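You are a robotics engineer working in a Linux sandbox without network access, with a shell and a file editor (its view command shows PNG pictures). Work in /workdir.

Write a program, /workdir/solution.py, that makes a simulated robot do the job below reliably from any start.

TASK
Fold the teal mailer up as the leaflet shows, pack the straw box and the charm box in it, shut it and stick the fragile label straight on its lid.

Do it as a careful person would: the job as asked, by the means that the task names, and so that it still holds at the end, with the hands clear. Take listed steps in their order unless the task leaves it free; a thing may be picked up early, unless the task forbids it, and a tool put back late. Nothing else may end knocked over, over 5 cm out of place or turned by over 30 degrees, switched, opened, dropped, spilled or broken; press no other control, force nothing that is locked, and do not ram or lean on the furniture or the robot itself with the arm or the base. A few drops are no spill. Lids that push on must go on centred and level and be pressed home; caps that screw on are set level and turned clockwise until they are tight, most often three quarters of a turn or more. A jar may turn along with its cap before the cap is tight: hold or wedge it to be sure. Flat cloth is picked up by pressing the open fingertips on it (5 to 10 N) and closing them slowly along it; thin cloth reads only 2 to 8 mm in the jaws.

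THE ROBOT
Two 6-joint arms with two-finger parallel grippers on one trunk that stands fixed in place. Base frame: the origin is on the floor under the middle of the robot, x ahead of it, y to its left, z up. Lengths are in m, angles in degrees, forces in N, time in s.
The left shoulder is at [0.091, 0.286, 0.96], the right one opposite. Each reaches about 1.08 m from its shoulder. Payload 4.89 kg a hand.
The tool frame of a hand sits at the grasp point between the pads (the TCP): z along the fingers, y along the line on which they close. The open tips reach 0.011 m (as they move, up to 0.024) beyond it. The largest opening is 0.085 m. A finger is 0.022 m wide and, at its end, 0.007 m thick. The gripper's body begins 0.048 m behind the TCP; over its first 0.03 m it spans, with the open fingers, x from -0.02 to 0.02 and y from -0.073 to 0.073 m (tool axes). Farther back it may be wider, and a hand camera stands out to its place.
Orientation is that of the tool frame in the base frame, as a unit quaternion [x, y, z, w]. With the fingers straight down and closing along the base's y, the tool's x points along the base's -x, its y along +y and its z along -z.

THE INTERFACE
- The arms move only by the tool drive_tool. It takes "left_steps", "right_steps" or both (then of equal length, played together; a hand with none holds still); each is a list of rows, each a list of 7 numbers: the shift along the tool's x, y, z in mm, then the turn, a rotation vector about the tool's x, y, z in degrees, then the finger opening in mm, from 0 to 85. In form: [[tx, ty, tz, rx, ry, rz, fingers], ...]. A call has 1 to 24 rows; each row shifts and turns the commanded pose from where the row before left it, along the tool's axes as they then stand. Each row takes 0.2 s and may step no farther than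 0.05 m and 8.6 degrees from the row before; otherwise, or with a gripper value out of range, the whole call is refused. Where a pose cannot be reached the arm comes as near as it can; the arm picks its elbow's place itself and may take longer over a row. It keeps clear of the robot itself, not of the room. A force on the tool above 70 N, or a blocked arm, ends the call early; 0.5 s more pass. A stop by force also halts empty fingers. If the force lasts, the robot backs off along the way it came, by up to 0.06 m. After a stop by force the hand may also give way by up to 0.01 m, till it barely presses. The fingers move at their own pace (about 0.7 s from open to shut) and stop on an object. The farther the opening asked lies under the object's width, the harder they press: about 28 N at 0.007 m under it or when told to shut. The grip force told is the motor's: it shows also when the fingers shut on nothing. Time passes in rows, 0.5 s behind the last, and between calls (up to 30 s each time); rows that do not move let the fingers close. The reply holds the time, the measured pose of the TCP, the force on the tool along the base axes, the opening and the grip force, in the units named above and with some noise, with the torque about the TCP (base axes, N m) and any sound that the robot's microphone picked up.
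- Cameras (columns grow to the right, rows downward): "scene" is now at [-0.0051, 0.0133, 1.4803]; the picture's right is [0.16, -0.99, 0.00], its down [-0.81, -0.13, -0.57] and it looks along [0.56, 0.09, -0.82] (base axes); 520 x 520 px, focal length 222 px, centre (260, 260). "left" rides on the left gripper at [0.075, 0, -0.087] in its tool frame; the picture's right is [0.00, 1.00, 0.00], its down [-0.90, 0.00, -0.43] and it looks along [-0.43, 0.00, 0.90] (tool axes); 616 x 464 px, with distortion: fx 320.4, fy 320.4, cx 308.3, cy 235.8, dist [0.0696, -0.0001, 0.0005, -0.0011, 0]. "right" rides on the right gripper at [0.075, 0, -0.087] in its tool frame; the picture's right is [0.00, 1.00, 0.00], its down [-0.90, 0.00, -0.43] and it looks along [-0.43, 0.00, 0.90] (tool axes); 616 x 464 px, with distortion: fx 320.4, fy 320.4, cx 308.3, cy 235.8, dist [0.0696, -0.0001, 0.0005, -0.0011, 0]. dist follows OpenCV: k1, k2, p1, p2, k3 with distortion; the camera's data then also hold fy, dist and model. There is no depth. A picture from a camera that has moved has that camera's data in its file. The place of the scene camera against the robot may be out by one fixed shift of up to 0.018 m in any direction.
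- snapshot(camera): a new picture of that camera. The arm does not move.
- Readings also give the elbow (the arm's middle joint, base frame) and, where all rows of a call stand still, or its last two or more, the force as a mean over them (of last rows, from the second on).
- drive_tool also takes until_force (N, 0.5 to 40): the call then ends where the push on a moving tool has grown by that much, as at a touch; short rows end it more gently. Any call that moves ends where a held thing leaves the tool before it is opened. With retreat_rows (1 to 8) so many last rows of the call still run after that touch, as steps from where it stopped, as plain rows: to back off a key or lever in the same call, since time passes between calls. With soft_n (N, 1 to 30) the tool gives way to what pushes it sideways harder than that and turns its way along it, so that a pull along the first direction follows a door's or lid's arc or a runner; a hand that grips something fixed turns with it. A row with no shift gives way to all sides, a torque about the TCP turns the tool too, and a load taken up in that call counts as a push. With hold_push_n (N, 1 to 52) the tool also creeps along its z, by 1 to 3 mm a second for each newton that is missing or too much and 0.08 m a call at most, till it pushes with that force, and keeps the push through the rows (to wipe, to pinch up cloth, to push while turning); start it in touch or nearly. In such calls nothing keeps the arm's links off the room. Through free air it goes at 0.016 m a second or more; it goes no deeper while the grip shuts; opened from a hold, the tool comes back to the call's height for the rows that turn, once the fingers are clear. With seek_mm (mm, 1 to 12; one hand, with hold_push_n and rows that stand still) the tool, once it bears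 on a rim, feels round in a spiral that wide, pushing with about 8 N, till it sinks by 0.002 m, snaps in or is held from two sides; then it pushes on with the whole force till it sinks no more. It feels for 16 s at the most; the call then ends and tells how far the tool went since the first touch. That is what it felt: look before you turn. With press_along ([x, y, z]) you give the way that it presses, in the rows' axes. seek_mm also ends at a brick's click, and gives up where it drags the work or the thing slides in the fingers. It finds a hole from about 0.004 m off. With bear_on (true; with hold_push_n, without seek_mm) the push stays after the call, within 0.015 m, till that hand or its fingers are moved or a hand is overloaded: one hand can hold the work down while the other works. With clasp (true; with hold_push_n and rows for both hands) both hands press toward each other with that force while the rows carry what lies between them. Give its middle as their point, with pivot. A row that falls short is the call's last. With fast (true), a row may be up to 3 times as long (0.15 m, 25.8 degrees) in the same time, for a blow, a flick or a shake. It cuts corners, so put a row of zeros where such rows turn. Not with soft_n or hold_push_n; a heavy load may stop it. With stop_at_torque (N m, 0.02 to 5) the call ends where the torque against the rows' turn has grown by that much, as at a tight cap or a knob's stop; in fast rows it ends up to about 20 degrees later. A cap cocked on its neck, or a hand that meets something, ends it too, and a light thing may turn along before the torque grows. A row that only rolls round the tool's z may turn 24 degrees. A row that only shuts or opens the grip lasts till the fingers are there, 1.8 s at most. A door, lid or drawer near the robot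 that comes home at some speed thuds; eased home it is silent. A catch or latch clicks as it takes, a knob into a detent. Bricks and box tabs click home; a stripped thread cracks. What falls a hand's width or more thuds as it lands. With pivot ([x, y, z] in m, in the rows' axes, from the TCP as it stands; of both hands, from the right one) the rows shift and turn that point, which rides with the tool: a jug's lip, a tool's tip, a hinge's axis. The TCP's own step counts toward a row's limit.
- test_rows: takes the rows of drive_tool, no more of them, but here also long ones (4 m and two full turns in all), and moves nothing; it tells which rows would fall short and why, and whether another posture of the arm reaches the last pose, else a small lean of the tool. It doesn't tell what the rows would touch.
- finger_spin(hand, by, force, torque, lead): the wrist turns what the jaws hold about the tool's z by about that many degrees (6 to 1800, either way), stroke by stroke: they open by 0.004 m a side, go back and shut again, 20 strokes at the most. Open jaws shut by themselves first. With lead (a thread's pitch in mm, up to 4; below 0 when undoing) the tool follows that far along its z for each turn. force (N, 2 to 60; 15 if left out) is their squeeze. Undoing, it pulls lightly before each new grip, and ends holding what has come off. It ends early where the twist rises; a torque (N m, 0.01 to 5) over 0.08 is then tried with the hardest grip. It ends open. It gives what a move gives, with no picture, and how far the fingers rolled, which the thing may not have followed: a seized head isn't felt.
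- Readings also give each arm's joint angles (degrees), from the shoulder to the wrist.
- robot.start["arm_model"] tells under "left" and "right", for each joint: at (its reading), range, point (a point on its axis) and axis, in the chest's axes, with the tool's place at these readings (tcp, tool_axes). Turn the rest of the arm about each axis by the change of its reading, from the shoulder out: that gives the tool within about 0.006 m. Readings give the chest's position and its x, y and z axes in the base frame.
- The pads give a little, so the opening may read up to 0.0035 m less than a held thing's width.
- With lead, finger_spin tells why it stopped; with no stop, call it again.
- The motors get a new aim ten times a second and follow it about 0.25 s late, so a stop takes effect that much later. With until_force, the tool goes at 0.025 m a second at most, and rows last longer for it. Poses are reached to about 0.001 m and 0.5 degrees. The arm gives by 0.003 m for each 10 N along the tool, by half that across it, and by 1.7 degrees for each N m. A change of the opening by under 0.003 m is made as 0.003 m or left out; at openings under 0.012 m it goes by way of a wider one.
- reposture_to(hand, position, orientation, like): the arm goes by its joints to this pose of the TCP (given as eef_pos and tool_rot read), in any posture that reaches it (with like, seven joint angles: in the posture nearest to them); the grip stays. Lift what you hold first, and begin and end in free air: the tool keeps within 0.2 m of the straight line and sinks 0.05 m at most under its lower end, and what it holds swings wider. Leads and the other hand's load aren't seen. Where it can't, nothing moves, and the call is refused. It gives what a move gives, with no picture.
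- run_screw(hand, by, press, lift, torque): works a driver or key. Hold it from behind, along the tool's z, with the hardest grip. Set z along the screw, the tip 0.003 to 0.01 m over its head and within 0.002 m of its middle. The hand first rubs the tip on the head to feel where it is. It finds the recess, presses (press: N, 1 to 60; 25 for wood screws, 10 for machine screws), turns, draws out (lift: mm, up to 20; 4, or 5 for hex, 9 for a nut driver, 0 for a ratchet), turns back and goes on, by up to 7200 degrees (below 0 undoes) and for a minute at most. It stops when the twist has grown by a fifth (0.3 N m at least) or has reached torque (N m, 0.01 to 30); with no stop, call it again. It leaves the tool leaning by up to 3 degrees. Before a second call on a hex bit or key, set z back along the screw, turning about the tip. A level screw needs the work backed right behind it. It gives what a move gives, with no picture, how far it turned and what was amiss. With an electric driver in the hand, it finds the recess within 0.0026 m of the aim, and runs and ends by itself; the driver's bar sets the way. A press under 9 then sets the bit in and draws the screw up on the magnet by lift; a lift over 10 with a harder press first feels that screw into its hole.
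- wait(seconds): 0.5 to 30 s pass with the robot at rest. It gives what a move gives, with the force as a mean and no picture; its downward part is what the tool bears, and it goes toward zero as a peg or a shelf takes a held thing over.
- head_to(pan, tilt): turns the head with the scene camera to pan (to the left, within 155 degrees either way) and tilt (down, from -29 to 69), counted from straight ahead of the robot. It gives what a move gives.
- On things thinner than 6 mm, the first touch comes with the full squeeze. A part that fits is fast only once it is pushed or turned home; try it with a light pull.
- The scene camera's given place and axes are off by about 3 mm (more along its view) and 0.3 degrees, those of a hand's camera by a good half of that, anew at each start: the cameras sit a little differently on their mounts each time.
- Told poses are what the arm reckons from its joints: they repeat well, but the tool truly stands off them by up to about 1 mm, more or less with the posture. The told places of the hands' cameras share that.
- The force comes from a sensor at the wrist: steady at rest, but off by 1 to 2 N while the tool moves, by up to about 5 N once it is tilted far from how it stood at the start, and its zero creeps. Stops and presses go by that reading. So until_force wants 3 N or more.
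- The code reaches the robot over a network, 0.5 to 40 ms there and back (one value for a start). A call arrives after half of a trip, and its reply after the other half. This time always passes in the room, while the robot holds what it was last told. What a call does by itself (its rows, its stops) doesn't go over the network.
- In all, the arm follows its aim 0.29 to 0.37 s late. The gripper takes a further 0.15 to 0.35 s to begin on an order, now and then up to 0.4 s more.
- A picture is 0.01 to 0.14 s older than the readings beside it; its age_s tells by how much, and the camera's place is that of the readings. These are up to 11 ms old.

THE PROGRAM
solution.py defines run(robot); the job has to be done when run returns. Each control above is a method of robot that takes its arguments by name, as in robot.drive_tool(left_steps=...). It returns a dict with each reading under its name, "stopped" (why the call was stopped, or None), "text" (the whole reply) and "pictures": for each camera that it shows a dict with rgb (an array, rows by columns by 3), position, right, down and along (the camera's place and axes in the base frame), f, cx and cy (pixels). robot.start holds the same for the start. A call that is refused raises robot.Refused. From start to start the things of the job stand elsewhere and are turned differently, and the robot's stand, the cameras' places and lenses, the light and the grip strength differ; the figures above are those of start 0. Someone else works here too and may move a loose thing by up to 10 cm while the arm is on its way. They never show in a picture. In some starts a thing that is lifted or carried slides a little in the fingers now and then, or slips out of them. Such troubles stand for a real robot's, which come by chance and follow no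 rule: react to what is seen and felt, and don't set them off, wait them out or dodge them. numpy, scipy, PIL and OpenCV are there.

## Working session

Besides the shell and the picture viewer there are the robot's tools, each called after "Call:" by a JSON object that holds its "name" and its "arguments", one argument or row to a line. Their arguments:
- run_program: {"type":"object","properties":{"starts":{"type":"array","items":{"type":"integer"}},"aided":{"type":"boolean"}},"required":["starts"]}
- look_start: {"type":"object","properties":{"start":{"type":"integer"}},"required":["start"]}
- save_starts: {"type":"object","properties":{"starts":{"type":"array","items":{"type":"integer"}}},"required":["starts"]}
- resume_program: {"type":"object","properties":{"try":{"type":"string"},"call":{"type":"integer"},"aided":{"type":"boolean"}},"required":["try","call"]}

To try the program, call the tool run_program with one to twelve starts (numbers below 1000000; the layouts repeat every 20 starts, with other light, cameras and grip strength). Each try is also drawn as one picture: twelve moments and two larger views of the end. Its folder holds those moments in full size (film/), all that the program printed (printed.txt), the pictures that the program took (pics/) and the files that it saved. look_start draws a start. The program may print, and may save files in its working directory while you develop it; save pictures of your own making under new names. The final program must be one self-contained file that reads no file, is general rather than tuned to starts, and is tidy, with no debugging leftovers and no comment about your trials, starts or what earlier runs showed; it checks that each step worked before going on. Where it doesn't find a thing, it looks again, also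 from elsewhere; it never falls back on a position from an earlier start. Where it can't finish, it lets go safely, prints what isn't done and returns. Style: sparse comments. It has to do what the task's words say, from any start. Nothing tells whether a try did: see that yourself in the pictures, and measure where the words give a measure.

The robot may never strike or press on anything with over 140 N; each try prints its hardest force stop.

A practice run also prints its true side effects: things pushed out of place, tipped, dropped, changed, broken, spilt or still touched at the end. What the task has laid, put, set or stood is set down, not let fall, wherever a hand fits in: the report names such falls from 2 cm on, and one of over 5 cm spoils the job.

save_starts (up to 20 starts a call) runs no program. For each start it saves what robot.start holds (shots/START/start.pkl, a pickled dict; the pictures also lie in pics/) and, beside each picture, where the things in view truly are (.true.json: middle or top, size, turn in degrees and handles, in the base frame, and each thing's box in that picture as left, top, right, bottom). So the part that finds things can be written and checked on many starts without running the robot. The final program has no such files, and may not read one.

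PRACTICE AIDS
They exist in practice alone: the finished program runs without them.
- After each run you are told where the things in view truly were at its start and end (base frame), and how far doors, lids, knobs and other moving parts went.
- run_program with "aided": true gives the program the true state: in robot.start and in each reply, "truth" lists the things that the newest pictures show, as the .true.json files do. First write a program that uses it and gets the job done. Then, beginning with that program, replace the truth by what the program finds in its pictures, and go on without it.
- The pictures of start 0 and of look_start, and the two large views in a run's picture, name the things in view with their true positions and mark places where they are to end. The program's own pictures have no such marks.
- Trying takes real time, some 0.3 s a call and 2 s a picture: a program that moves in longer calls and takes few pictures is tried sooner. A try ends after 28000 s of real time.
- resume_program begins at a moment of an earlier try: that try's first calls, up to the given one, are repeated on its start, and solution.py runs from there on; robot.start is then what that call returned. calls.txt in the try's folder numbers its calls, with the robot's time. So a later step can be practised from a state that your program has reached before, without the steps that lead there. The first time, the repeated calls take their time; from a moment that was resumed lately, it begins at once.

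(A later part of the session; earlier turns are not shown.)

```bash
cd /workdir && cp solution.py /tmp/final_v2.py && sed -n 420,860p solution.py
```

```text
        shown = [np.zeros(0, bool)]
        for view in views:
            _, points, pixels, normals = self.edges(view)
            if len(pixels):
                shown.append(view.nearest_steps(points, pixels, normals, 2)[1])
        return np.concatenate(shown)

    def evidence(self, views):
        """How much of the outline shows, less what is missing; rim points that overlap in a picture count once."""
        total = 0
        for view in views:
            _, points, pixels, normals = self.edges(view)
            if len(pixels):
                shown = view.nearest_steps(points, pixels, normals, 2)[1]
                cells = pixels // (9 * view.scale(self.frame.origin[None]))
                total += len(np.unique(cells[shown], axis=0)) - 3 * len(np.unique(cells[~shown], axis=0))
        return total

    def scanned(self, views, joint, low, high):
        """The same card with that fold at the angle which the views bear out best."""
        cards = [self] + [Card(self.frame, {**self.angles, joint: angle}) for angle in np.arange(low, high + 1, 3.5)]
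        return max(cards, key=lambda card: card.evidence(views) + 4 * (card is self))

    def equations(self, view, reach, cameras):
        """How far each rim point is off, how that changes with frame, folds and mounts, and how far was searched.

        All are in units of the point's noise."""
        panels, points, pixels, normals = self.edges(view)
        if not len(pixels):
            return np.zeros((0, 6 + len(NAMES) + 6 * len(cameras)))
        misses, found, spans = view.nearest_steps(points, pixels, normals, reach)
        pull = np.stack([np.sum((view.project(points + step) - pixels) * normals, 1) for step in np.eye(3)], 1)

        def twist(pivot):
            return np.radians(np.cross(points - pivot, pull))

        columns = [*pull.T, twist(self.frame.origin)[:, 2]]
        for index, (_, crease, out, _) in enumerate(PANELS.values()):
            rot = self.rots[index]
            pivot = rot @ vec(*crease, 0) + self.shifts[index]
            columns.append(CARRIES[panels, index] * (twist(pivot) @ rot @ np.cross(out, Z)))
        eye, axes = view.eye()
        for camera in cameras:
            columns += list(-np.c_[pull @ axes, twist(eye) @ axes].T * (camera is view.camera))
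        noise = np.hypot(view.camera.noise, view.scale(points))
        return (np.array([*columns, misses, spans]) / noise).T[found]

    def fitted(self, views, slack, reaches=(14, 9, 5, 3, 2), cameras=()):
        """The card that fits the views best; `slack` tells how far each value may be off. Sets `cameras` right too."""
        mounts, values = [camera.mount for camera in cameras], ["x", "y", "z", "yaw", *NAMES]
        slack = {"x": 20, "y": 20, "yaw": 10, **slack}
        prior = 1 / np.concatenate([[slack.get(n, 0.01) for n in values], *(c.slack for c in cameras)]) ** 2
        card, moved = self, np.concatenate([np.zeros(4 + len(NAMES)), *mounts])
        for reach in reaches:
            table = np.vstack([card.equations(view, reach, cameras) for view in views])
            slopes, misses, spans = table[:, :-2], table[:, -2], table[:, -1]
            change = np.zeros(len(prior))
            for part in np.geomspace(1, 0.35, 5):
                weights = 0.6 / (1 + ((misses - slopes @ change) / (part * spans)) ** 2) ** 2
                normal = slopes.T * weights @ slopes + np.diag(prior)
                change = np.linalg.solve(normal, slopes.T * weights @ misses - prior * moved)
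            moved += change
            for mount, value in zip(mounts, moved[4 + len(NAMES):].reshape(-1, 6)):
                mount[:] = value
            angles = {joint: self.angles.get(joint, 0) + swing for joint, swing in zip(NAMES[1:], moved[5:])
                      if joint in self.angles or joint in slack}
            card = Card(Frame(self.frame.origin + moved[:3], self.frame.yaw + moved[3]), angles)
        return card

    def searched(self, view, yaws):
        """The same card at the place and turn on the table at which its outline covers the teal best."""
        height, cell = self.frame.origin[2], 5
        xs, ys, reach = np.arange(0, 1500, cell), np.arange(-950, 950, cell), 450 // cell
        teal = view.plan(np.where(view.clear, view.teal, 0.3).astype(np.float32), xs, ys, height)
        best = -np.inf, None
        for yaw in yaws:
            shape = np.zeros((2 * reach + 1,) * 2, np.float32)
            for outline in Card(Frame(self.frame.origin, yaw), self.angles).outlines():
                cells = (view.onto(view.project(outline), height) - self.frame.origin)[:, 1::-1] / cell + reach
                cv2.fillConvexPoly(shape, np.round(cells).astype(np.int32), 1)
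            scores = cv2.filter2D(teal - 0.4, -1, 2 * shape - cv2.dilate(shape, np.ones((9, 9))))
            row, column = np.unravel_index(scores.argmax(), scores.shape)
            best = max(best, (scores.max(), (xs[row], ys[column], yaw)), key=lambda b: b[0])
        x, y, yaw = best[1]
        return Card(Frame((x, y, height), yaw), self.angles)


def greens(view):
    r, g, b = cv2.split(cv2.GaussianBlur(view.rgb, (0, 0), 0.6))
    return [np.minimum(g - b, g - r) / (g + 10) > level for level in (0.1, 0.15, 0.21)]


def purples(view):
    r, g, b = cv2.split(cv2.GaussianBlur(view.rgb, (0, 0), 0.6))
    return [np.minimum(b - g, 2 * r - 1.6 * g) / (b + 10) > level for level in (0.12, 0.2, 0.28)]


def oranges(view):
    hue, saturation, value = cv2.split(view.hsv)
    red, yellow = np.abs(wrap(hue - 28)) < 42, np.abs(hue - 56) < 10
    return [(red & (saturation > level) | yellow & (saturation > 0.4)) & (value > least)
            for level, least in ((0.27, 0.72), (0.45, 0.6), (0.66, 0.38), (0.72, 0.2))]


THINGS = {"straw box": (greens, (150, 45, 18)), "charm box": (purples, (70, 50, 20)), "label": (oranges, (90, 90, 0))}
FEEDER_TOP = 75
FEEDER = corners((-60, 60), (-21, 97), (0,))


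def block(name):
    return corners((-0.5, 0.5), (-0.5, 0.5), (0, 1)) * THINGS[name][1]


def patches(masks):
    for mask in masks:
        mask = cv2.morphologyEx(mask.astype(np.uint8), cv2.MORPH_OPEN, np.ones((3, 3)))
        numbers, _ = ndimage.label(cv2.dilate(mask, np.ones((5, 5))))
        for number in np.flatnonzero(np.bincount(numbers[mask > 0]) > 40):
            yield np.argwhere((numbers == number) & (mask > 0))[:, ::-1]


def matched(sights, shape, start):
    """The shape's frame that fits its patch in each view, and the misfit (under 1 is a match).

    With one view the shape only slides and turns from `start`; with more it also rises and tilts."""
    ways = np.array([(cos(a), sin(a)) for a in range(0, 360, 6)]).T
    extents = np.concatenate([(pixels @ ways).max(0) + 0.4 for _, pixels in sights])

    def placed(change):
        x, y, yaw, z, *tilt = np.pad(change, (0, 6 - len(change)))
        return Frame(start.origin + (x, y, z), start.yaw + yaw, start.tilt + tilt)

    def misses(change):
        points = placed(change).world(shape)
        return np.concatenate([(view.project(points) @ ways).max(0) for view, _ in sights]) - extents

    fit = least_squares(misses, np.zeros(3 if len(sights) == 1 else 6), loss="soft_l1", max_nfev=40)
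    frame, (view, pixels) = placed(fit.x), sights[0]
    area = cv2.contourArea(cv2.convexHull(view.project(frame.world(shape)).astype(np.float32)))
    return frame, np.abs(fit.fun).mean() / (1.2 + np.sqrt(area) / 50) + (len(pixels) < 0.4 * area)


def best_match(matches):
    frame, misfit = min(matches, key=lambda match: match[1], default=(None, 1))
    return frame if misfit < 1 else None


def candidates(view, name, foot):
    """Patches of about the thing's colour and size, each with a rough frame."""
    colours, size = THINGS[name]
    for pixels in patches(colours(view)):
        centre, (across, along), angle = cv2.minAreaRect(view.onto(pixels, foot + size[2])[:, :2].astype(np.float32))
        if 0.6 < max(across, along) / size[0] < 1.6 and view.sample(view.clear, pixels[None, :30000]).mean() > 0.8:
            yaw = wrap(angle + 90 * (along > across) + 90, 90 if size[0] == size[1] else 180) - 90
            yield pixels, Frame((*centre, foot), yaw)


def locate(view, name, foot):
    """The frame of a thing that lies flat with its foot at that height, or None if the view does not show it whole."""
    return best_match(matched([(view, pixels)], block(name), rough) for pixels, rough in candidates(view, name, foot))


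def triangulate(views, name, near):
    """The frame of a thing that may lie tilted or on top of something, from two views."""
    first, second = ([(pixels, rough) for pixels, rough in candidates(view, name, near[2])
                      if np.linalg.norm(rough.origin - near) < 70] for view in views)
    return best_match(matched(list(zip(views, (pixels, other))), block(name), Frame(rough.origin, rough.yaw, tilt))
                      for pixels, rough in first for other, _ in second for tilt in ((0, 20), (0, -20)))


def table_edge(view, frame):
    """How far ahead of the robot the table begins: the first long, straight step in brightness before the mailer."""
    xs, ys = frame.origin[0] - np.arange(0.0, 400), frame.origin[1] + np.arange(-450, 451, 10)
    height = frame.origin[2]
    light = np.log(view.plan(view.rgb.sum(2), xs, ys, height) + 30)
    bare = view.plan(view.clear * (1 - cv2.dilate(view.teal, np.ones((5, 5)))), xs, ys, height) > 0.99
    slopes = np.ma.array(ndimage.gaussian_filter1d(light, 2, 0, order=1), mask=~bare)
    strength = np.abs(np.ma.median(slopes, 1).filled(0)) * (bare.sum(1) > 12)
    peaks = np.flatnonzero((strength == ndimage.maximum_filter1d(strength, 11)) & (strength > 0.55 * strength.max()))
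    return xs[peaks[0]] if len(peaks) else None


TABLE = 740
UPRIGHT = tool()


def leaning(angle, azimuth, roll=0):
    """Tool axes that lean toward the azimuth (0 in front, 90 to the right), with the camera on the low side."""
    return turn(Z, azimuth) @ tool(front=angle, roll=roll)


def moved(waypoint, shift):
    return waypoint[0] + shift, *waypoint[1:]


def ramp(keys, steps):
    """The keys with more between them, so that no value changes by more than its step."""
    keys = np.array(keys, float)
    filled = [keys[0]]
    for a, b in zip(keys, keys[1:]):
        filled += list(np.linspace(a, b, int(np.ceil(np.max(np.abs(b - a) / steps))) + 1)[1:])
    return filled


def arc(waypoint_at, start, end, step=10):
    return [waypoint_at(angle) for angle in ramp([start, end], step)[1:]]


def perch(hand, height=200):
    """Where a hand waits and looks at the mailer."""
    return vec(SIGN[hand] * 205, -55, height), leaning(20, SIGN[hand] * 75), 0


class Job:
    """What is known of the table, and the moves that all steps share.

    A waypoint is a fingertip point, tool axes and an opening, in the mailer's frame unless another is given."""

    def __init__(self, robot):
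        self.rig = Rig(robot)
        self.cameras = {name: Camera(name in HANDS) for name in ("scene", *HANDS)}
        self.card = Card(Frame((650, 0, TABLE), -90), {})
        self.edge = None
        self.things = {}
        self.locked = {}
        self.ways_out = {}

    @property
    def frame(self):
        return self.card.frame

    def angle(self, *joints):
        return sum(self.card.angles.get(joint, 0) for joint in joints)

    def force(self, hand):
        return self.rig.force(hand) @ self.frame.axes

    def go(self, paths, frame=None, **options):
        poses = {hand: [(frame or self.frame).pose(*w) for w in (path if isinstance(path, list) else [path])]
                 for hand, path in paths.items()}
        self.drive(poses, **options)

    def drive(self, poses, **options):
        if not self.rig.move(poses, **options):
            raise Failed(self.rig.reply["stopped"] or "a pose is out of reach")

    def park(self, height=200):
        self.go({hand: perch(hand, height) for hand in HANDS if hand not in self.ways_out})

    def view(self, camera, picture=None):
        hands = [(self.rig.tip(hand), self.rig.pose(hand)[1], self.rig.opening(hand)) for hand in HANDS]
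        return View(picture or self.rig.picture(camera), self.cameras[camera], hands)

    def followed(self, views, expected, lost):
        """The card fitted to the views; `expected` gives the likely, least and most angle of the folds just worked."""
        folded = {joint: angle for joint, angle in self.card.angles.items() if abs(angle) > 6}
        card = Card(self.frame, {**folded, **{joint: span[0] for joint, span in expected.items()}, **self.locked})
        slack = {joint: 0.5 if joint in self.locked else 15 if joint in expected else 4 if joint in folded else 2
                 for joint in NAMES[1:]}
        if lost:
            card = card.searched(views[0], self.frame.yaw + np.arange(-40, 41, 5)).fitted(views[:1], {}, (12, 8, 4))
        card = card.fitted(views, slack)
        for joint, (_, least, most) in expected.items():
            card = card.scanned(views, joint, least, most)
        return card.fitted(views, slack, (8, 5, 3, 2))

    def look(self, *guesses):
        """Finds the mailer anew, by the guess at its folds that the pictures bear out best."""
        self.rig.resync([hand for hand in HANDS if hand not in self.ways_out])
        for height in (None, 290):
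            if height:
                self.park(height)
            views = [self.view(camera) for camera in self.cameras]
            for lost in (False, True):
                cards = [self.followed(views, expected, lost) for expected in guesses or [{}]]
                card = max(cards, key=lambda card: card.evidence(views))
                shown = card.support(views)
                if shown.sum() > max(30, 0.65 * len(shown)):
                    self.card = card
                    return views
        raise Failed("the mailer does not look as it should")

    def hold(self, hand, place, axes, opening, force, above=40, lean=0 * Z):
        """Presses the flat card on the table with the fingertips."""
        point = vec(*place, CARD + 11 * abs(axes[2, 0]) + (opening / 2 + 3.8) * abs(axes[2, 1]))
        self.go({hand: [(point + up * Z, axes, opening) for up in (above, 15, 5)]})
        zero = self.force(hand)
        loose = min(85, opening + 5) if opening else 0
        self.ways_out[hand] = [self.frame.pose(point + up * Z, axes, loose) for up in (0, 5, 40, 140)]
        push = -0.2 * force * (Z + axes[:, 2] * axes[2, 2])
        self.go({hand: [(point + part * push, axes, opening) for part in (0, 0.5, 1)]})
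        push -= (force * Z - lean - self.force(hand) + zero) * (0.25, 0.3, 0.4)
        self.go({hand: (point + push, axes, opening)})

    def pinch(self, hand, way_in, thickness):
        """Comes in along the waypoints, takes the wall that stands at the last, and bears down on it a little."""
        point, axes, opening = way_in[-1]
        self.go({hand: way_in[:-1]})
        self.go({hand: way_in[-1]}, step=20)
        self.ways_out[hand] = [self.frame.pose(point, axes, 0)] + [self.frame.pose(*w) for w in way_in[::-1]]
        self.go({hand: [(point, axes, 0)] * 2 + [(point - down * Z, axes, 0) for down in (2, 4)]})
        if abs(self.rig.opening(hand) - thickness) > 2.2:
            raise Failed("the wall is not in the jaws")

    def let_go(self, hand):
        if hand in self.ways_out:
            self.drive({hand: self.ways_out.pop(hand)})

    def withdraw(self):
        """Frees both hands from wherever they stopped and takes them back to their perches."""
        rig = self.rig
        for hand in sorted(HANDS, key=lambda h: h in self.ways_out):
            if hand in self.ways_out:
                rig.move({hand: self.ways_out.pop(hand)})
            else:
                rig.settle(hand)
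                if rig.opening(hand) > 2:
                    rig.grip(hand, min(85, rig.opening(hand) + 8))
                rig.move({hand: rig.shifted(hand, -50 * rig.aim[hand][1][:, 2])}, step=15)
            rig.move({hand: rig.shifted(hand, max(0, self.frame.origin[2] + 200 - rig.tip(hand)[2]) * Z)}, step=25)
        for hand in HANDS:
            rig.move({hand: self.frame.pose(*perch(hand))})

    def attempt(self, step, *arguments):
        """Runs a step; if it fails, frees the hands and tells why."""
        try:
            step(self, *arguments)
        except (Failed, self.rig.robot.Refused) as error:
            self.withdraw()
            return str(error)
        return None

    def ensure(self, what, step, done, *guesses):
        """Runs the step and looks, until it is seen to be done."""
        for _ in range(4):
            trouble = self.attempt(*step)
            self.look(*guesses)
            if done():
                return
        raise Failed(f"{what} ({trouble or 'it did not stay'})")


OVERHANG_AT = 105  # from the table's edge to the middle of the floor panel


def survey(job):
    """Finds the flat mailer, the table's edge and the loose things, and sets the scene camera right."""
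    rig = job.rig
    scene = job.view("scene", rig.robot.start["pictures"]["scene"])
    for height in (240, 290, 200):
        card = job.card.searched(scene, np.arange(-270, 90, 5))
        above = Frame((np.clip(card.frame.origin[0] + 30, 550, 800), card.frame.origin[1], TABLE), -90)
        job.go({hand: ((SIGN[hand] * 240, 0, height), UPRIGHT, 0) for hand in HANDS}, above)
        views = {camera: job.view(camera) for camera in job.cameras}
        scene, near = views["scene"], [views[hand] for hand in HANDS]
        card = card.searched(scene, card.frame.yaw + np.arange(-40, 41, 5)).fitted([scene], {}, (12, 8, 4))
        card = card.fitted(near, {"z": 10}, (25, 16, 10, 5, 3))
        if card.support(near).mean() > 0.75:
            job.card = card.fitted([scene, *near], {"z": 3}, (8, 5, 3, 2, 2), [scene.camera])
            job.edge = table_edge(scene, job.frame)
            for name in THINGS:
                spot(job, name, [*near, scene])
            if job.edge and len(job.things) == len(THINGS):
                return
    raise Failed("the mailer, the boxes and the label were not all found")


def foot(job, name):
    return job.frame.origin[2] + FEEDER_TOP * (name == "label")


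def spot(job, name, views):
    for view in views:
        frame = locate(view, name, foot(job, name))
        if frame:
            job.things[name] = frame
            return frame
    return None


def footprint(job, name):
    points = job.things[name].world(FEEDER if name == "label" else block(name))
    return cv2.convexHull(points[:, :2].astype(np.float32))[:, 0]


def room_at(job, point):
    return -max(cv2.pointPolygonTest(footprint(job, name), tuple(point[:2]), True) for name in THINGS)


def working_place(job):
    """Square to the table, with the front wall over its edge and room for the hands on both sides."""
    least, most = -200, 200
    for name in THINGS:
        ys, room = footprint(job, name)[:, 1], 310 if name == "label" else 280
        if ys.mean() < job.frame.origin[1]:
            least = max(least, ys.max() + room)
        else:
            most = min(most, ys.min() - room)
    y = np.clip(0, least, most) if least < most else (least + most) / 2
    return Frame((job.edge + OVERHANG_AT, y, job.frame.origin[2]), -90)


def route(job, goal, notches):
    """Frames along the bowed way to the goal that keeps the blank farthest from the other things."""
    start, cell = job.frame, 4
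    free = np.ones((400, 500), np.uint8)
    for name in THINGS:
        cv2.fillConvexPoly(free, (footprint(job, name)[:, ::-1] / cell + (250, 0)).astype(np.int32), 0)
    room = cell * (ndimage.distance_transform_edt(free) - ndimage.distance_transform_edt(1 - free))

    def frames(bow):
        return [Frame(start.origin + (goal.origin - start.origin) * t + 4 * t * (1 - t) * bow,
                      start.yaw + wrap(goal.yaw - start.yaw) * t) for t in np.linspace(0, 1, 13)[1:]]

    def cost(bow):
        total = np.linalg.norm(bow) + 10 * max(bow[0], 0)
        for frame in frames(bow):
            cells = frame.world(RIM_POINT)[:, :2] / cell + (0, 250)
            total += max(0, 25 - ndimage.map_coordinates(room, cells.T, order=1, mode="nearest").min()) ** 2
            total += max(0, job.edge + 15 - frame.world(notches)[:, 0].min()) ** 2
        return total

    return frames(min((vec(x, y, 0) for x in range(-60, 21, 20) for y in range(-75, 76, 15)), key=cost))


def slide(job):
    """Cages the blank between two fingertips in opposite notches and slides it to the working place."""
    def room(diagonal):
        return min(18, *(room_at(job, job.frame.world(g * vec(177, diagonal * 80.5, 0))) for g in (-1, 1)))

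    turning = 1 if wrap(job.frame.yaw + 90) < 0 else -1
    way = max((turning, -turning), key=room)
    notch = {hand: SIGN[hand] * vec(177, way * 80.5, 0) for hand in HANDS}
    aside = {hand: SIGN[hand] * vec(5, way * 5, 0) for hand in HANDS}

    def above(*heights):
        return {hand: [(notch[hand] + aside[hand] + up * Z, UPRIGHT, 0) for up in heights] for hand in HANDS}

    job.go(above(110))
    job.go(above(60))
    before = job.frame
```

```bash
cd /workdir && sed -n 860,1295p solution.py
```

```text
    before = job.frame
    views = job.look()
    for name in THINGS:
        spot(job, name, views[::-1])
    if np.linalg.norm(job.frame.origin - before.origin) > 25:
        raise Failed("the mailer was moved")
    job.go(above(40, 15, 6))
    zero = {hand: job.force(hand) for hand in HANDS}
    depth = dict.fromkeys(HANDS, -1.5)
    for _ in range(8):
        loose = [hand for hand in HANDS if (job.force(hand) - zero[hand])[2] < 2]
        if not loose:
            break
        depth.update({hand: depth[hand] + 1.5 for hand in loose})
        job.go({hand: (notch[hand] + aside[hand] - depth[hand] * Z, UPRIGHT, 0) for hand in loose})
    heights = [job.rig.tip(hand)[2] + (job.force(hand) - zero[hand])[2] / 8 for hand in HANDS]
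    if loose or np.ptp(heights) > 2.5:
        raise Failed("a fingertip is not on the table")
    job.go({hand: (notch[hand] - depth[hand] * Z, UPRIGHT, 0) for hand in HANDS}, step=5)
    goal = working_place(job)
    slack = goal.origin - job.frame.origin
    frames = route(job, Frame(goal.origin + np.clip(slack, -6, 6), goal.yaw), np.array(list(notch.values())))
    job.drive({hand: [f.pose(notch[hand] - depth[hand] * Z, UPRIGHT) for f in frames] for hand in HANDS}, step=6)
    job.go(above(0, 20, 110), frames[-1])
    job.card = Card(Frame((*goal.origin[:2], np.mean(heights)), goal.yaw), job.card.angles)
    job.park()


def in_place(job):
    goal = working_place(job)
    ahead, aside, _ = job.frame.origin - goal.origin
    return -12 < ahead < 8 and abs(aside) < 15 and abs(wrap(job.frame.yaw - goal.yaw)) < 5


def calibrate(job):
    """Sets the cameras right from views of the flat blank with the hands rolled different ways."""
    views = [job.view(camera) for camera in job.cameras]
    for x, y, azimuth in ((150, 40, 170), (150, 20, 60), (190, -40, -40)):
        job.go({hand: ((SIGN[hand] * x, y, 170), leaning(0, SIGN[hand] * azimuth), 0) for hand in HANDS}, twist=8.5)
        views += [job.view(hand) for hand in HANDS]
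    job.park()
    cameras = list(job.cameras.values())
    before = [camera.mount.copy() for camera in cameras]
    card = job.card.fitted(views, {}, (8, 5, 3, 2, 2), cameras)
    if min(card.support([view]).mean() for view in views) > 0.7:
        job.card = card
        return True
    for camera, mount in zip(cameras, before):
        camera.mount = mount
    job.look()
    return False


LID_TOP = 66


def wedge(crease, angles, offsets, depths, leans):
    """Waypoints by fold angle for a finger that leans to the front and has its face on the panel's free edge."""
    def at(angle, gap=0):
        offset, depth, lean = (np.interp(angle, angles, values) for values in (offsets, depths, leans))
        axes = leaning(lean, 0)
        radius = crease.reach - depth * sin(min(angle + lean, 90)) + 11 * cos(angle + lean)
        return crease.behind(angle, radius, offset, axes) + crease.axes(angle)[0] * (gap - 1.5 * (angle < 40)), axes, 0
    return at


def break_back(job):
    """Holds the back wall down and lifts the floor by the overhanging front, so that the lid stands up a little."""
    at = wedge(Crease((0, 66.5, 1.5), -Y, 198, 104), angles=(0, 60), offsets=(30, 30), depths=(15, 15), leans=(30, 15))
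    axes = leaning(30, -90)
    job.go({"left": ((-25, 98, 120), axes, 35), "right": moved(at(0, 15), 120 * Z)})
    job.hold("left", (25, 98), axes, 35, 25, lean=-4 * Y)
    job.go({"right": moved(at(0, 15), 30 * Z)})
    job.go({"right": at(0, 15)}, until_force=10)
    job.go({"right": [at(0, 5), at(0), *arc(at, 0, 20, 3), *arc(at, 20, 62, 7)]})
    job.rig.wait(4)
    job.go({"right": [*arc(at, 62, 22), at(18, 25), ((70, -150, 150), UPRIGHT, 0), perch("right")]})
    job.let_go("left")
    job.park()
    hold_floor(job)


def hold_floor(job):
    if "right" not in job.ways_out:
        axes = leaning(44, 25)
        job.go({"right": ((75, -46, 160), axes, 20)})
        job.hold("right", (75, -46), axes, 20, 20, above=70)


def raise_back(job):
    """Gets a finger under the tuck flap from the side and swings the lid over."""
    crease, start = Crease((0, 66.5, 1.5), Y, 253, 93), job.angle("back") - 5

    def at(angle, gap=0):
        radius, azimuth, offset = (np.interp(angle, (20, 50, 100), values)
                                   for values in ((229, 220, 212), (77, 90, 90), (82, 78, 75)))
        axes = leaning(45, -azimuth)
        return crease.behind(angle, radius, -offset, axes, gap), axes, 0

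    hold_floor(job)
    job.go({"left": ((-220, 170, 200), leaning(30, -70), 0)})
    job.go({"left": [moved(at(start, 3), vec(-90, 0, 70)), moved(at(start, 3), -45 * X), at(start, 3)]}, step=25)
    job.go({"left": arc(at, start, 132, 7)})
    job.rig.wait(5)
    job.go({"left": [*arc(at, 132, 66), moved(at(62), -160 * X), perch("left")]})
    job.let_go("right")
    job.park()


def fold_front(job):
    """Folds the front wall till its ears meet the side walls, as card springs back by nearly half."""
    at = wedge(Crease((0, -66.5, 1.5), -Y, 65.5, 104), angles=(0, 60, 80, 115), offsets=(28, 28, 40, 62),
               depths=(15, 15, 16, 18), leans=(28, 20, 20, 25))
    axes = leaning(30, -90)
    job.go({"left": ((-20, 0, 140), axes, 0), "right": moved(at(0, 15), 140 * Z)})
    job.hold("left", (10, 28), axes, 0, 28, lean=-5 * Y)
    job.go({"right": moved(at(0, 15), 30 * Z)})
    job.go({"right": at(0, 15)}, until_force=10)
    job.go({"right": [at(0, 5), at(0), *arc(at, 0, 30, 5), *arc(at, 30, 130)]})
    job.go({"right": arc(at, 130, 145, 3)})
    job.rig.wait(6)
    job.go({"right": [*arc(at, 145, 70, 19), moved(at(68), -15 * Y), moved(at(68), vec(0, -15, 100)), perch("right")]})
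    job.let_go("left")
    job.park()


def fold_back(job):
    """Tips the lid forward from behind, slides down to the back wall and folds that far past upright."""
    crease, start = Crease((0, 66.5, 1.5), Y, 253, 93), job.angle("back") - 8
    holder = leaning(6, 90)

    def at(angle, radius, lean=0, gap=0):
        axes = leaning(lean, -90, 2 * lean - 90)
        return crease.behind(angle, radius, -1.7 * lean, axes, gap), axes, 0

    behind, clear = at(start, 222, 45, 3), at(80, 222, 45, 3)
    job.go({"right": ((222, -10, 150), holder, 70), "left": ((-240, behind[0][1], 230), behind[1], 0)})
    job.hold("right", (220, 0), holder, 70, 28)
    job.go({"left": [moved(behind, -45 * X), behind]}, step=25)
    keys = [(start, 222, 45), (100, 222, 45), (130, 230, 0), (130, 52, 0)]
    job.go({"left": [at(*key) for key in ramp(keys, (7, 17, 4))]})
    job.go({"left": [at(angle, 52) for angle in ramp([130, 163], 4.2)]})
    job.rig.wait(6)
    keys = [(163, 52, 0), (130, 52, 0), (125, 230, 0), (100, 222, 45), (80, 222, 45)]
    job.go({"left": [*(at(*key) for key in ramp(keys, (10, 90, 4))), clear, moved(clear, -150 * X), perch("left")]})
    job.let_go("right")
    job.park()


def hold_front(job, hand):
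    if hand in job.ways_out:
        return
    if job.ways_out:
        job.let_go(OTHER[hand])
        job.park()
        job.look({"front": (83, 70, 95)})

    def at(tilt, height, opening):
        rot = turn(X, tilt)
        return vec(SIGN[hand] * 45, -66.5, 1.5) + rot @ (height * Z), rot @ leaning(25, SIGN[hand] * 90), opening

    job.pinch(hand, [at(np.clip(90 - job.angle("front"), 0, 14), height, 44) for height in (150, 80, 46, 36)], CARD)
    job.go({hand: at(-1, 32, 0)}, twist=4)
    job.ways_out[hand] = [job.frame.pose(*at(0, *key)) for key in ((36, 0), (36, 36), (46, 36), (80, 36), (150, 36))]


def fold_ear(job, hand, wall):
    """Sweeps an ear in with a fingertip while the other hand holds the front wall."""
    g, end = SIGN[hand], -1 if wall == "front" else 1
    crease = Crease((g * 104.8, end * 66.5, 1.5), g * X, 63, 70, -end * Y)
    hold_front(job, OTHER[hand])

    def at(angle, radius, height, right, front, gap=0):
        axes = tool(g * right, front)
        return crease.behind(angle, radius, height, axes, gap), axes, 0

    if wall == "front":
        keys = [(-15, 46, 30, 0, 10), (0, 46, 30, 0, 10), (90, 46, 32, 0, 0), (163, 50, 30, 0, 0)]
        first = at(*keys[0], gap=6)
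        job.go({hand: [moved(first, 120 * Z), moved(first, 15 * Z), first]})
    else:
        keys = [(-42, 52, 16, 35, 0), (0, 54, 15, 35, 5), (30, 54, 16, 32, 15), (90, 50, 24, 18, 22),
                (125, 50, 22, 6, 24), (168, 52, 14, 0, 24)]
        first = at(*keys[0], gap=6)
        way_in = [moved(first, vec(g * out, 0, up)) for out, up in ((70, 85), (12, 15), (0, 0))]
        job.go({hand: [((g * 235, 20, 150), first[1], 0), *way_in]})
    path = [at(*key) for key in ramp(keys, (10, 9, 9, 7, 7))]
    job.go({hand: path})
    job.rig.wait(5)
    between_ears = vec(g * 205, 0, 200), leaning(20, g * 90), 0
    job.go({hand: [*path[-2:-7:-2], moved(path[-6], 50 * Z), moved(path[-6], vec(0, -end * 20, 110)), between_ears]})


def tuck_point(job, x, depth):
    """The point of the standing tuck flap that lies so far under its top edge, and the flap's tilt."""
    index = NAMES.index("tuck")
    point = job.frame.local(job.card.rots[index] @ vec(x, 320 - depth, 0) + job.card.shifts[index])
    return point, turn(X, job.angle("back", "lid", "tuck") - 90)


def hold_tuck(job, hand):
    g = SIGN[hand]
    point, tilt = tuck_point(job, g * 40, 33)
    axes = tilt @ leaning(25, g * 90)
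    job.pinch(hand, [(vec(g * 200, 0, 290), axes, 45), (point - 90 * axes[:, 2] + 10 * Z, axes, 45),
                     (point - 45 * axes[:, 2], axes, 45), (point, axes, 45)], CARD)


def set_back(job, hand, angle):
    """Takes the lid by its top and leans the back wall to that angle."""
    hold_tuck(job, hand)
    hinge, swing = job.frame.world((0, 66.5, 1.5)), angle - job.angle("back")

    def swung(pose, part=1):
        rot = turn(job.frame.axes[:, 0], swing * part)
        return hinge + rot @ (pose[0] - hinge), rot @ pose[1], pose[2]

    way_out = job.ways_out[hand]
    job.drive({hand: [swung(way_out[0], part) for part in np.linspace(0, 1, 5)]})
    job.rig.wait(2)
    job.ways_out[hand] = [swung(pose) for pose in way_out[:-1]] + way_out[-1:]
    job.let_go(hand)
    job.park()


def hold_side(job, hand):
    if hand in job.ways_out:
        return
    if job.ways_out:
        job.let_go(OTHER[hand])
        job.park()
        job.look()
    job.pinch(hand, [(vec(SIGN[hand] * 105, 0, up), UPRIGHT, 26) for up in (150, 80, 38)], 9.7)


def pry(job, hand, y):
    """Lifts the flat inner wall by pushing on its cut edge and swinging that up."""
    g = SIGN[hand]
    axes, crease = leaning(0, g * 90), Crease((g * 177, y, 0), g * X, 66.5, 61)
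    level = 0

    def at(angle, bite):
        return crease.base + (crease.reach - bite) * crease.axes(angle)[0] + 11 * crease.out + level * Z, axes, 0

    beside = at(0, -7)
    job.go({hand: [moved(beside, up * Z) for up in (100, 20, 4)]})
    zero = job.force(hand)
    job.go({hand: [moved(beside, up * Z) for up in (1, -1)]})
    level = np.clip(((job.force(hand) - zero)[2] - 2) / 2.5 - 1, -2.5, 2)
    bite = 6
    job.go({hand: [at(0, b) for b in (-3, 0, 3, bite)]})
    for _ in range(4):
        push = (job.force(hand) - zero) @ crease.out
        if push > 14:
            break
        bite += min(4, (15 - push) / 1.8)
        job.go({hand: at(0, bite)})
    biting = partial(at, bite=bite)
    job.go({hand: [*arc(biting, 0, 16, 2.7), *arc(biting, 16, 55, 5.6)]})
    job.rig.wait(3)
    job.go({hand: [*arc(biting, 55, 30, 9), at(30, -4), at(27, -14), moved(at(30, -14), 70 * Z), perch(hand)]})


def side(hand):
    return [f"{hand} {part}" for part in ("outer", "top", "inner")]


def lies_flat(job, hand):
    return job.angle(f"{hand} outer") < 25


def roll_side(job, hand):
    """Stands the outer wall up, then rolls the inner wall over the ears between the open jaws and squeezes."""
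    g, y = SIGN[hand], -5

    def under(outer, inner, radius, gap=0):
        lean, swing, offset = (np.interp(outer, (10, 50), values) for values in ((40, 45), (15, 0), (-42, y)))
        axes, mirror = turn(Z, -g * swing) @ tool(g * lean), vec(g, 1, 1)
        rot, shift = spread({"right outer": outer, "right top": inner / 4})["right top"]
        crease = Crease(mirror * (rot @ vec(180, 0, 0) + shift), mirror * rot[:, 0], 63.5, 61, mirror * rot[:, 2])
        return crease.behind(inner * 3 / 4, radius, offset, axes, gap), axes, 0

    def astride(top, inner, radius, opening=None):
        total = top + inner
        lean = min(45, (180 - total) / 2)
        normal, across, back = vec(cos(total), sin(total)), vec(cos(lean), -sin(lean)), vec(sin(lean), cos(lean))
        touch = vec(108.3, 66.5) + 6.7 * vec(-sin(top), cos(top)) + radius * vec(-sin(total), cos(total)) + 1.5 * normal
        if opening is None:
            opening = max(9.7, (109.8 - touch[0]) / cos(lean)) if total >= 90 else 31
        touch -= min(0, -3.8 * across @ normal, (2 * back - 7.5 * across) @ normal) * normal
        x, z = touch + opening / 2 * across
        return vec(g * x, y, z), tool(g * lean), opening

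    def jaws(opening, z, lean=0, wall=109.8):
        return vec(g * (wall - opening / 2), y, z), tool(g * lean), opening

    def propping(outer, opening, lean):
        x, z = vec(109.8, 1.5) + 46 * vec(cos(outer), sin(outer)) - opening / 2 * vec(cos(lean), -sin(lean))
        return vec(g * x, y, z), tool(g * lean), opening

    keys = [(8, 35, 14), (50, 40, 14), (96, 40, 14), (72, 48, 30), (72, 50, 46), (72, 86, 46)]
    if lies_flat(job, hand):
        start = min(24, job.angle(*side(hand)) + 1)
        first = under(0, start, 52, 2)
        job.go({hand: [moved(first, vec(g * 14, 0, up)) for up in (90, 30)]})
        job.go({hand: [moved(first, vec(g * 14, 0, 2)), first]}, step=15)
        # sliding toward the crease under load would fold the inner wall instead, so the finger steps back to go deeper
        for leg in ([(0, start, 52), (4, 42, 45), (88, 45, 45)],
                    [(88, 45, 45), (38, 30, 45), (38, 30, 13), (90, 32, 13)]):
            job.go({hand: [under(*key) for key in ramp(leg, (7, 6, 16))]})
        job.go({hand: [astride(8, 30, 13, opening) for opening in (10, 20, 31)]})
    else:
        start, keys = (job.angle(f"{hand} outer") - 8, 85, 45), keys[2:]
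        job.go({hand: [moved(propping(*start), vec(g * out, 0, out)) for out in (70, 70, 30, 0)]})
        job.go({hand: [propping(*key) for key in ramp([start, (89, 85, 45), (90, 21, 22)], (6, 4, 4))]})
    for leg in zip(keys, keys[1:]):
        job.go({hand: [astride(*key) for key in ramp(leg, (6, 6, 4))[1:]]})
    job.go({hand: [jaws(27, 24, 3), jaws(28.5, 24, -4, 112.4)]})
    job.go({hand: [jaws(opening, 26.8 - opening / 10, -4, 112.4) for opening in (25, 22, 19, 16, 13)]})
    job.go({hand: [(*jaws(9.7, 25)[:2], 0)] * 6})
    if job.rig.opening(hand) > 11.5:
        # a weak grip needs the longer lever to drag the tabs over the floor
        job.go({hand: [(*jaws(9.7, z)[:2], opening) for z, opening in [(25, 18)] * 3 + [(14, 18)] + [(14, 0)] * 7]})
    if not 7 < job.rig.opening(hand) < 14:
        raise Failed("the wall is not in the jaws")
    job.rig.grip(hand, 13)


def seat_side(job, hand, clicks):
    """Presses the wall's top down with the palm till both tabs click; the jaws grip lightly, so that they slide."""
    rig, axes, x, opening = job.rig, tool(front=33), SIGN[hand] * 105.3, 8.8
    for depth in (-6, -8, -8, -11, -11, -11):
        for _ in range(3):
            job.go({hand: ((x, 30, 21), axes, 14)})
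            rig.grip(hand, opening)
            if rig.squeeze(hand) > 20:
                opening += 0.3
            elif rig.squeeze(hand) < 8 and rig.opening(hand) > 10.1:
                opening -= 0.4
            else:
                break
        heights = *np.linspace(17, depth, 8), depth, depth, 4, 11
        job.go({hand: [((x, 30, z), axes, rig.aim[hand][2]) for z in heights]})
        if rig.clicks >= clicks:
            break
    way_out = [((x, y, z), axes, wide) for y, z, wide in ((30, 14, 16), (30, 22, 26), (0, 75, 26), (-30, 130, 26))]
    job.go({hand: [*way_out, perch(hand)]})


def fold_wing(job, hand):
    """Sweeps a lid wing in with a fingertip while the other hand holds the lid's top."""
    g = SIGN[hand]
    hold_tuck(job, OTHER[hand])
    lid = job.frame.local(job.card.outlines()[NAMES.index("lid")].mean(0))
    crease = Crease((g * 97.3, lid[1], 140), g * X, 56.7, 50, -Y)

    def at(angle, radius, front, gap=0):
        axes = tool(g * 35, front)
        return crease.behind(angle, radius, 0, axes, gap), axes, 0

    path = [at(*key) for key in ramp([(-10, 44, 0), (90, 44, 0), (130, 46, 5), (168, 48, 10)], (10, 9, 7))]
    first = at(-10, 44, 0, 6)
    way_in = [moved(first, vec(g * out, 0, up)) for out, up in ((80, 40), (30, 10), (0, 0))]
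    job.go({hand: [((g * 250, 30, 190), first[1], 0), *way_in]})
    job.go({hand: path})
    job.rig.wait(6)
    job.go({hand: [*path[-2:-10:-2], moved(path[-10], vec(g * 30, 0, 10)), perch(hand, 260)]})
    job.let_go(OTHER[hand])
    job.park(260)


def nearer_hand(job):
    return "left" if job.frame.origin[1] > 0 else "right"


def fold_tuck(job):
    """Presses on the tuck flap's top edge with a flat fingertip until it buckles forward, and folds it down."""
    hand = nearer_hand(job)
    hinge, start = tuck_point(job, 0, 58.8)[0], job.angle("back", "lid", "tuck") - 90

    def at(angle, gap=0, lid=0):
        if angle < 90:
            reach = vec(0, -58.8 * sin(angle), 58.8 * cos(angle) + 1.5 * sin(angle))
        else:
            reach = vec(0, -11 - 47 * sin(angle), 47 * cos(angle) + 1.5)
        return hinge + reach + vec(0, -129.7 * sin(lid), 129.7 * (cos(lid) - 1) + gap), UPRIGHT, 0

    job.go({hand: [((SIGN[hand] * 150, 10, 290), UPRIGHT, 0), at(start, 25), at(start, 3)]})
    buckle = [(0, 0, 0), (0, -3, 0), (3, -3, 2), (6, -3, 4), (10, -3, 5), (16, -2, 4), (21, -2, 3), (26, -2, 2),
              (31, -2, 1)]
    job.go({hand: [at(max(angle, start), gap, lid) for angle, gap, lid in buckle]})
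    job.go({hand: arc(at, max(start, 30), 118, 7.5)})
    job.rig.wait(5)
    job.go({hand: [*arc(at, 118, 60, 20), at(60, 30), perch(hand, 330)]})
    job.park(330)


def shut(job):
    """Steers the tuck flap inside the front wall between the open jaws, with a fingertip behind the box as a stop."""
    hand = nearer_hand(job)
    g, opening = SIGN[hand], 50
    way_in = [(vec(-g * x, y, z), tool(-g * 45), 0)
              for x, y, z in ((200, 70, 150), (138, 92, 52), (88, 92, 22), (88, 80, 22))]
    job.go({OTHER[hand]: way_in})
    job.ways_out[OTHER[hand]] = [job.frame.pose(*w) for w in way_in[::-1]]
    hinge = vec(-g * 70, 66.5, 66.5)

    def die(lid, tuck, lean):
        along, across = vec(0, sin(lean), -cos(lean)), vec(0, cos(lean), sin(lean))
        knee = hinge + 129.7 * vec(0, -sin(lid), cos(lid))
        knee += 1.5 / cos(tuck / 2) * vec(0, cos(lid + tuck / 2), sin(lid + tuck / 2))
        rear, front = np.tan(np.radians([lid - lean, 180 - lid - tuck + lean]))
        depth = opening / (rear + front)
        return knee + depth * along + (depth * rear - opening / 2) * across, turn(X, lean) @ leaning(0, g * 90), opening

    def press(lid, lean=0):
        touch = hinge + 84.7 * vec(0, -sin(lid), cos(lid)) + 1.5 * vec(0, cos(lid), sin(lid))
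        return touch - opening / 2 * vec(0, cos(lean), sin(lean)), turn(X, lean) @ leaning(0, g * 90), opening

    keys = ramp([(0, 102, 0), (30, 100, 0), (55, 112, 20), (62, 115, 25), (69, 114, 25)], 4)
    keys = [key for key in keys if key[0] > job.angle("lid") - 6]
    if keys:
        lid, tuck, lean = keys[0]
        first = die(lid, 91, lean)
        way_in = [(first[0] + 2 * Y - up * first[1][:, 2], *first[1:]) for up in (65, 35, 15, 0)]
        job.go({hand: [((g * 100, 20, 280), first[1], opening), *way_in[:2]]})
        job.go({hand: [*way_in[2:], moved(die(lid, tuck, lean), Y)]})
        job.go({hand: [*(die(*key) for key in keys[1:]), *(press(*key) for key in ((69, 20), (70, 12), (72, 5)))]})
    else:
        job.go({hand: [moved(press(70), vec(g * 150, 0, 80)), moved(press(70), 40 * Z)]})
    job.go({hand: [press(lid) for lid in (76, 80, 84, 88, 90, 92, 94)]})
    job.rig.wait(8)
    if job.frame.local(job.rig.tip(hand))[2] > LID_TOP + 3.5:
        raise Failed("the lid does not go down")
    job.go({hand: [press(lid) for lid in (90, 85, 80, 70, 55)]})
    job.let_go(OTHER[hand])
```

```bash
cd /workdir && cat src/g_pack.py
```

```text
# the side the camera is on, the width in the jaws, and y on the mailer's floor
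GRASPS = {"straw box": (-90, 45, -6), "charm box": (0, 70, -17)}
BESIDE = vec(-215, -25, 0)


def hover(job, hand, name, waypoints, via=()):
    """Goes over the thing and looks at it from there, till it is found where it was thought to be."""
    for _ in range(4):
        before = job.things[name]
        job.drive({hand: [*via, *(before.pose(*w) for w in waypoints)]})
        frame = before if before.tilt.any() else spot(job, name, [job.view(hand)])
        if frame and np.linalg.norm(frame.origin - before.origin) < 15 and abs(wrap(frame.yaw - before.yaw, 180)) < 12:
            return frame
        job.drive({hand: before.pose(*waypoints[0])})
        search(job, hand, name)
    raise Failed(f"the {name} does not lie still")


def search(job, hand, name):
    """Finds a thing from high above its last place or around it, and fixes its pose from two sides."""
    rig, level = job.rig, foot(job, name) + 15 * (name != "label")

    def view_from(place, x, y):
        rig.move({hand: Frame((*place[:2], job.frame.origin[2]), -90).pose((x, y, 290), UPRIGHT)})
        return job.view(hand)

    job.drive({hand: rig.shifted(hand, (job.frame.origin[2] + 290 - rig.tip(hand)[2]) * Z)})
    last, found = job.things[name].origin, None
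    for inward, y in ((0, 20), (110, -70), (-100, 130), (230, 20), (-110, -70)):
        views = view_from(last, -SIGN[hand] * inward, y), job.view("scene")
        roughs = [rough.origin for view in views for _, rough in candidates(view, name, level)
                  if np.linalg.norm(rough.origin - last) < 300]
        if roughs:
            near = min(roughs, key=lambda origin: np.linalg.norm(origin - last))
            for reach in (80, 45):
                found = found or triangulate([view_from(near, x, 30) for x in (-reach, reach)], name, near)
        if found:
            break
    job.go({hand: [perch(hand, 290), perch(hand)]})
    if not found:
        raise Failed(f"the {name} was not found")
    flat = name == "label" or found.origin[2] < foot(job, name) + 8
    job.things[name] = Frame((*found.origin[:2], foot(job, name)), found.yaw) if flat else found


def extent(job, name):
    """Least and greatest x and y of a thing, in the mailer's frame."""
    points = job.frame.local(job.things[name].world(block(name)))
    return points.min(0)[:2], points.max(0)[:2]


def in_mailer(job, name):
    return (np.abs(job.frame.local(job.things[name].origin)[:2]) < (100, 65)).all()


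def move_box(job, name):
    """Takes a box by two sides and sets it down on the mailer's floor, or back where it was if that way is blocked."""
    hand, rig = "left", job.rig
    azimuth, width, y = GRASPS[name]
    axes = leaning(0, azimuth)
    frame = hover(job, hand, name, [((0, 0, up), axes, min(85, width + 28)) for up in (150, 80)],
                  [job.frame.pose(BESIDE + 150 * Z, axes, width)])
    inside = in_mailer(job, name)
    wide = width + (9 if inside else 15)

    def held(where, *point):
        return *where.pose(point, axes, width)[:2], width - 8

    def carry(poses, **options):
        arrived = rig.move({hand: poses}, carrying=True, **options)
        if abs(rig.opening(hand) - width) > 5:
            job.things[name] = Frame((*rig.tip(hand)[:2], foot(job, name)), job.frame.yaw)
            raise Failed(f"the {name} is not in the jaws")
        return arrived

    def lower(where, x, y, z):
        """Lowers the box till it stands, and lets go only if that is about at the foreseen height."""
        carry([held(where, x, y, z - 1)], until_force=4)
        if where.local(rig.tip(hand))[2] > z + 12:
            return False
        rig.grip(hand, width + 8)
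        job.go({hand: [((x, y - 2, 35), axes, width + 8), ((x, y - 5, 110), axes, width + 8)]}, where)
        return True

    job.go({hand: [((0, 0, up), axes, wide) for up in ((80, 80) if inside else (55, 30))]}, frame)
    job.go({hand: ((0, 0, 8), axes, wide)}, frame, until_force=10)
    carry([held(frame, 0, 0, 8)] * 2)
    lift = 92 if inside or frame.tilt.any() else 45
    way = [held(Frame((*frame.origin[:2], job.frame.origin[2]), frame.yaw), 0, 0, lift)]
    if not inside:
        way += [held(job.frame, *BESIDE[:2], up) for up in (lift, 88)]
    if carry([*way, held(job.frame, -60, y - 12, 88), held(job.frame, 0, y - 3, 85)]) and lower(job.frame, 0, y, 11):
        return
    carry([held(job.frame, 0, y - 5, 95), *way[::-1]])
    lower(frame, 0, 0, 8)
    raise Failed(f"the {name} does not go in")


def nudge(job):
    """Pushes the straw box toward the back wall to make room in front of it."""
    y, axes = max(-51, extent(job, "straw box")[0][1] - 16), tool(front=-6)
    job.go({"left": [((0, y + up / 10, 11 + up), axes, 45) for up in (140, 100, 70)]})
    job.go({"left": ((0, y, 11), axes, 45)}, until_force=9)
    job.go({"left": ((0, 3, 11), tool(front=6), 45)}, step=8)
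    job.go({"left": [((0, -8, 11), UPRIGHT, 45), ((0, -20, 130), UPRIGHT, 45)]})


def peek(job, name):
    """Looks for a box in the mailer; tells whether it lies clear of where the lid's flaps will come down."""
    job.go({"left": ((20, -25, 190), leaning(0, -90), 0)})
    if not spot(job, name, job.look()[1:]):
        return False
    low, high = extent(job, name)
    return (low > (-86, -49)).all() and (high < (86, 68)).all()


def pack(job, name):
    for _ in range(4):
        trouble = job.attempt(move_box, name)
        if not trouble and peek(job, name):
            return
        job.look()
        search(job, "left", name)
    if job.things[name].tilt.any() or not peek(job, name):
        raise Failed(f"the {name} is not packed ({trouble or 'it is not seen in its place'})")


def make_room(job):
    for _ in range(3):
        job.attempt(nudge)
        if peek(job, "straw box") and extent(job, "straw box")[0][1] > 7:
            return
    raise Failed("the straw box is not at the back")


PEELER = leaning(60, 90, -90)
LABEL_AT = 20
# outline of the label as it droops from a pinched corner
HANGING = np.array([(36, 41, -5), (25, -22, 13), (10, -46, 1), (-54, -45, -30), (-38, 40, -51)])


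def holds_label(job):
    return 0.15 < job.rig.opening("right") < 2


def peel(job):
    """Pinches the label's overhanging corner and lifts it off the feeder."""
    hand = "right"
    frame = hover(job, hand, "label", [((0, 20, up), UPRIGHT, 0) for up in (170, 130)])

    def at(opening=0, out=0, shift=(0, 0, 0)):
        return vec(15, -36, 0.5) + shift - (14 + out) * PEELER[:, 2], PEELER, opening

    job.go({hand: [((80, -60, 125), leaning(20, 90, -90), 42), at(46, 70, (0, -15, 45))]}, frame)
    job.go({hand: [at(46, 55, (0, -5, 10)), at(46, 35), at(46)]}, frame, until_force=9)
    job.go({hand: [at(opening) for opening in (25, 12, 0, 0)]}, frame)
    if job.rig.opening(hand) > 2:
        raise Failed("the jaws hold more than the label")
    job.go({hand: [at(0, -0.5), at(shift=3 * Z), at(shift=25 * Z)]}, frame, step=4, carrying=True, until_force=8)
    job.go({hand: [at(shift=70 * Z), at(shift=(0, -10, 80))]}, frame, step=10, carrying=True)


def over_lid(angle, opening=0, out=0, up=0):
    """Where the jaws hold the label when its far edge is on the lid and the rest rises at that angle."""
    point = vec(LABEL_AT - 45 + 60 * cos(angle), -36, LID_TOP + 1 + 60 * sin(angle) + up)
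    return point - (14 + out) * PEELER[:, 2], PEELER, opening


def line_up(job):
    """Holds the label over the lid and shifts it till it is seen to hang square; gives the frame to lay it in."""
    frame = job.frame
    wanted = Frame(frame.world(over_lid(40, out=-14, up=30)[0] * (1, 0, 1)), frame.yaw)
    for _ in range(4):
        job.go({"left": ((-70, 10, 200), leaning(20, -90, 160), 0)}, carrying=True)
        job.go({"right": over_lid(40, up=30)}, frame, carrying=True)
        view = job.view("left")
        seen = best_match(matched([(view, pixels)], HANGING, wanted)
                          for pixels in patches(oranges(view)) if len(pixels) > 3000)
        if not seen:
            if not holds_label(job):
                raise Failed("the label is not in the jaws")
            break
        swing = wanted.yaw - seen.yaw
        frame = Frame(wanted.origin + turn(Z, swing) @ (frame.origin - seen.origin), frame.yaw + swing)
        if abs(swing) < 3 and np.linalg.norm(seen.origin - wanted.origin) < 5:
            break
    return frame


def lay(job, frame):
    """Sets the label's drooping far edge on the lid, lays the rest down, and pins it while the jaws draw out."""
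    presser = leaning(25, -90)

    def pin(up):
        return (LABEL_AT - 12, 0, LID_TOP + up), presser, 0

    job.go({"right": [over_lid(40, up=10), *arc(over_lid, 40, 0, 5)]}, frame, step=6)
    job.go({"left": [((-70, 0, 190), presser, 0), *map(pin, (42, 12, 5, 0))]})
    # drawn out level, the lower jaw lets the corner down instead of flicking it
    job.go({"right": [moved(over_lid(0, 9, up=3), out * X) for out in (0, 0, 0, 32)]}, frame, step=2)
    job.go({"right": over_lid(0, 9, 60, 3)}, frame)
    job.go({"left": pin(30), "right": perch("right")})


def stick_label(job):
    if not holds_label(job):
        peel(job)
    lay(job, line_up(job))


def rub_down(job):
    """Presses the label on, dab by dab, as wiping would drag the box along."""
    axes = leaning(0, -90)

    def dab(x, y, depth):
        return [((LABEL_AT + x, y, LID_TOP + up), axes, 0) for up in (14, 3, -depth / 2, -depth, -depth, -depth, 3, 14)]

    job.go({"left": dab(0, 0, 4)[:2]})
    zero = job.force("left")
    job.go({"left": dab(0, 0, 4)[2:4]})
    depth = 4 + np.clip((10 - (job.force("left") - zero)[2]) / 2.2, -4, 4)
    places = (0, 0), (-30, 0), (-30, 30), (0, 30), (30, 30), (30, 0), (30, -30), (0, -30), (-30, -30)
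    dabs = [waypoint for place in places for waypoint in dab(*place, depth)]
    job.go({"left": [*dabs, ((LABEL_AT, 0, 150), axes, 0)]})


def label_on_lid(job):
    job.go({"left": ((LABEL_AT + 30, 0, 190), leaning(0, -90), 0)})
    above = job.view("left")
    job.park()
    for view in (above, *job.look()[::-1]):
        label = locate(view, "label", job.frame.origin[2] + LID_TOP)
        if label and (np.abs(job.frame.local(label.origin)[:2]) < (60, 28)).all():
            return label
    return None
```

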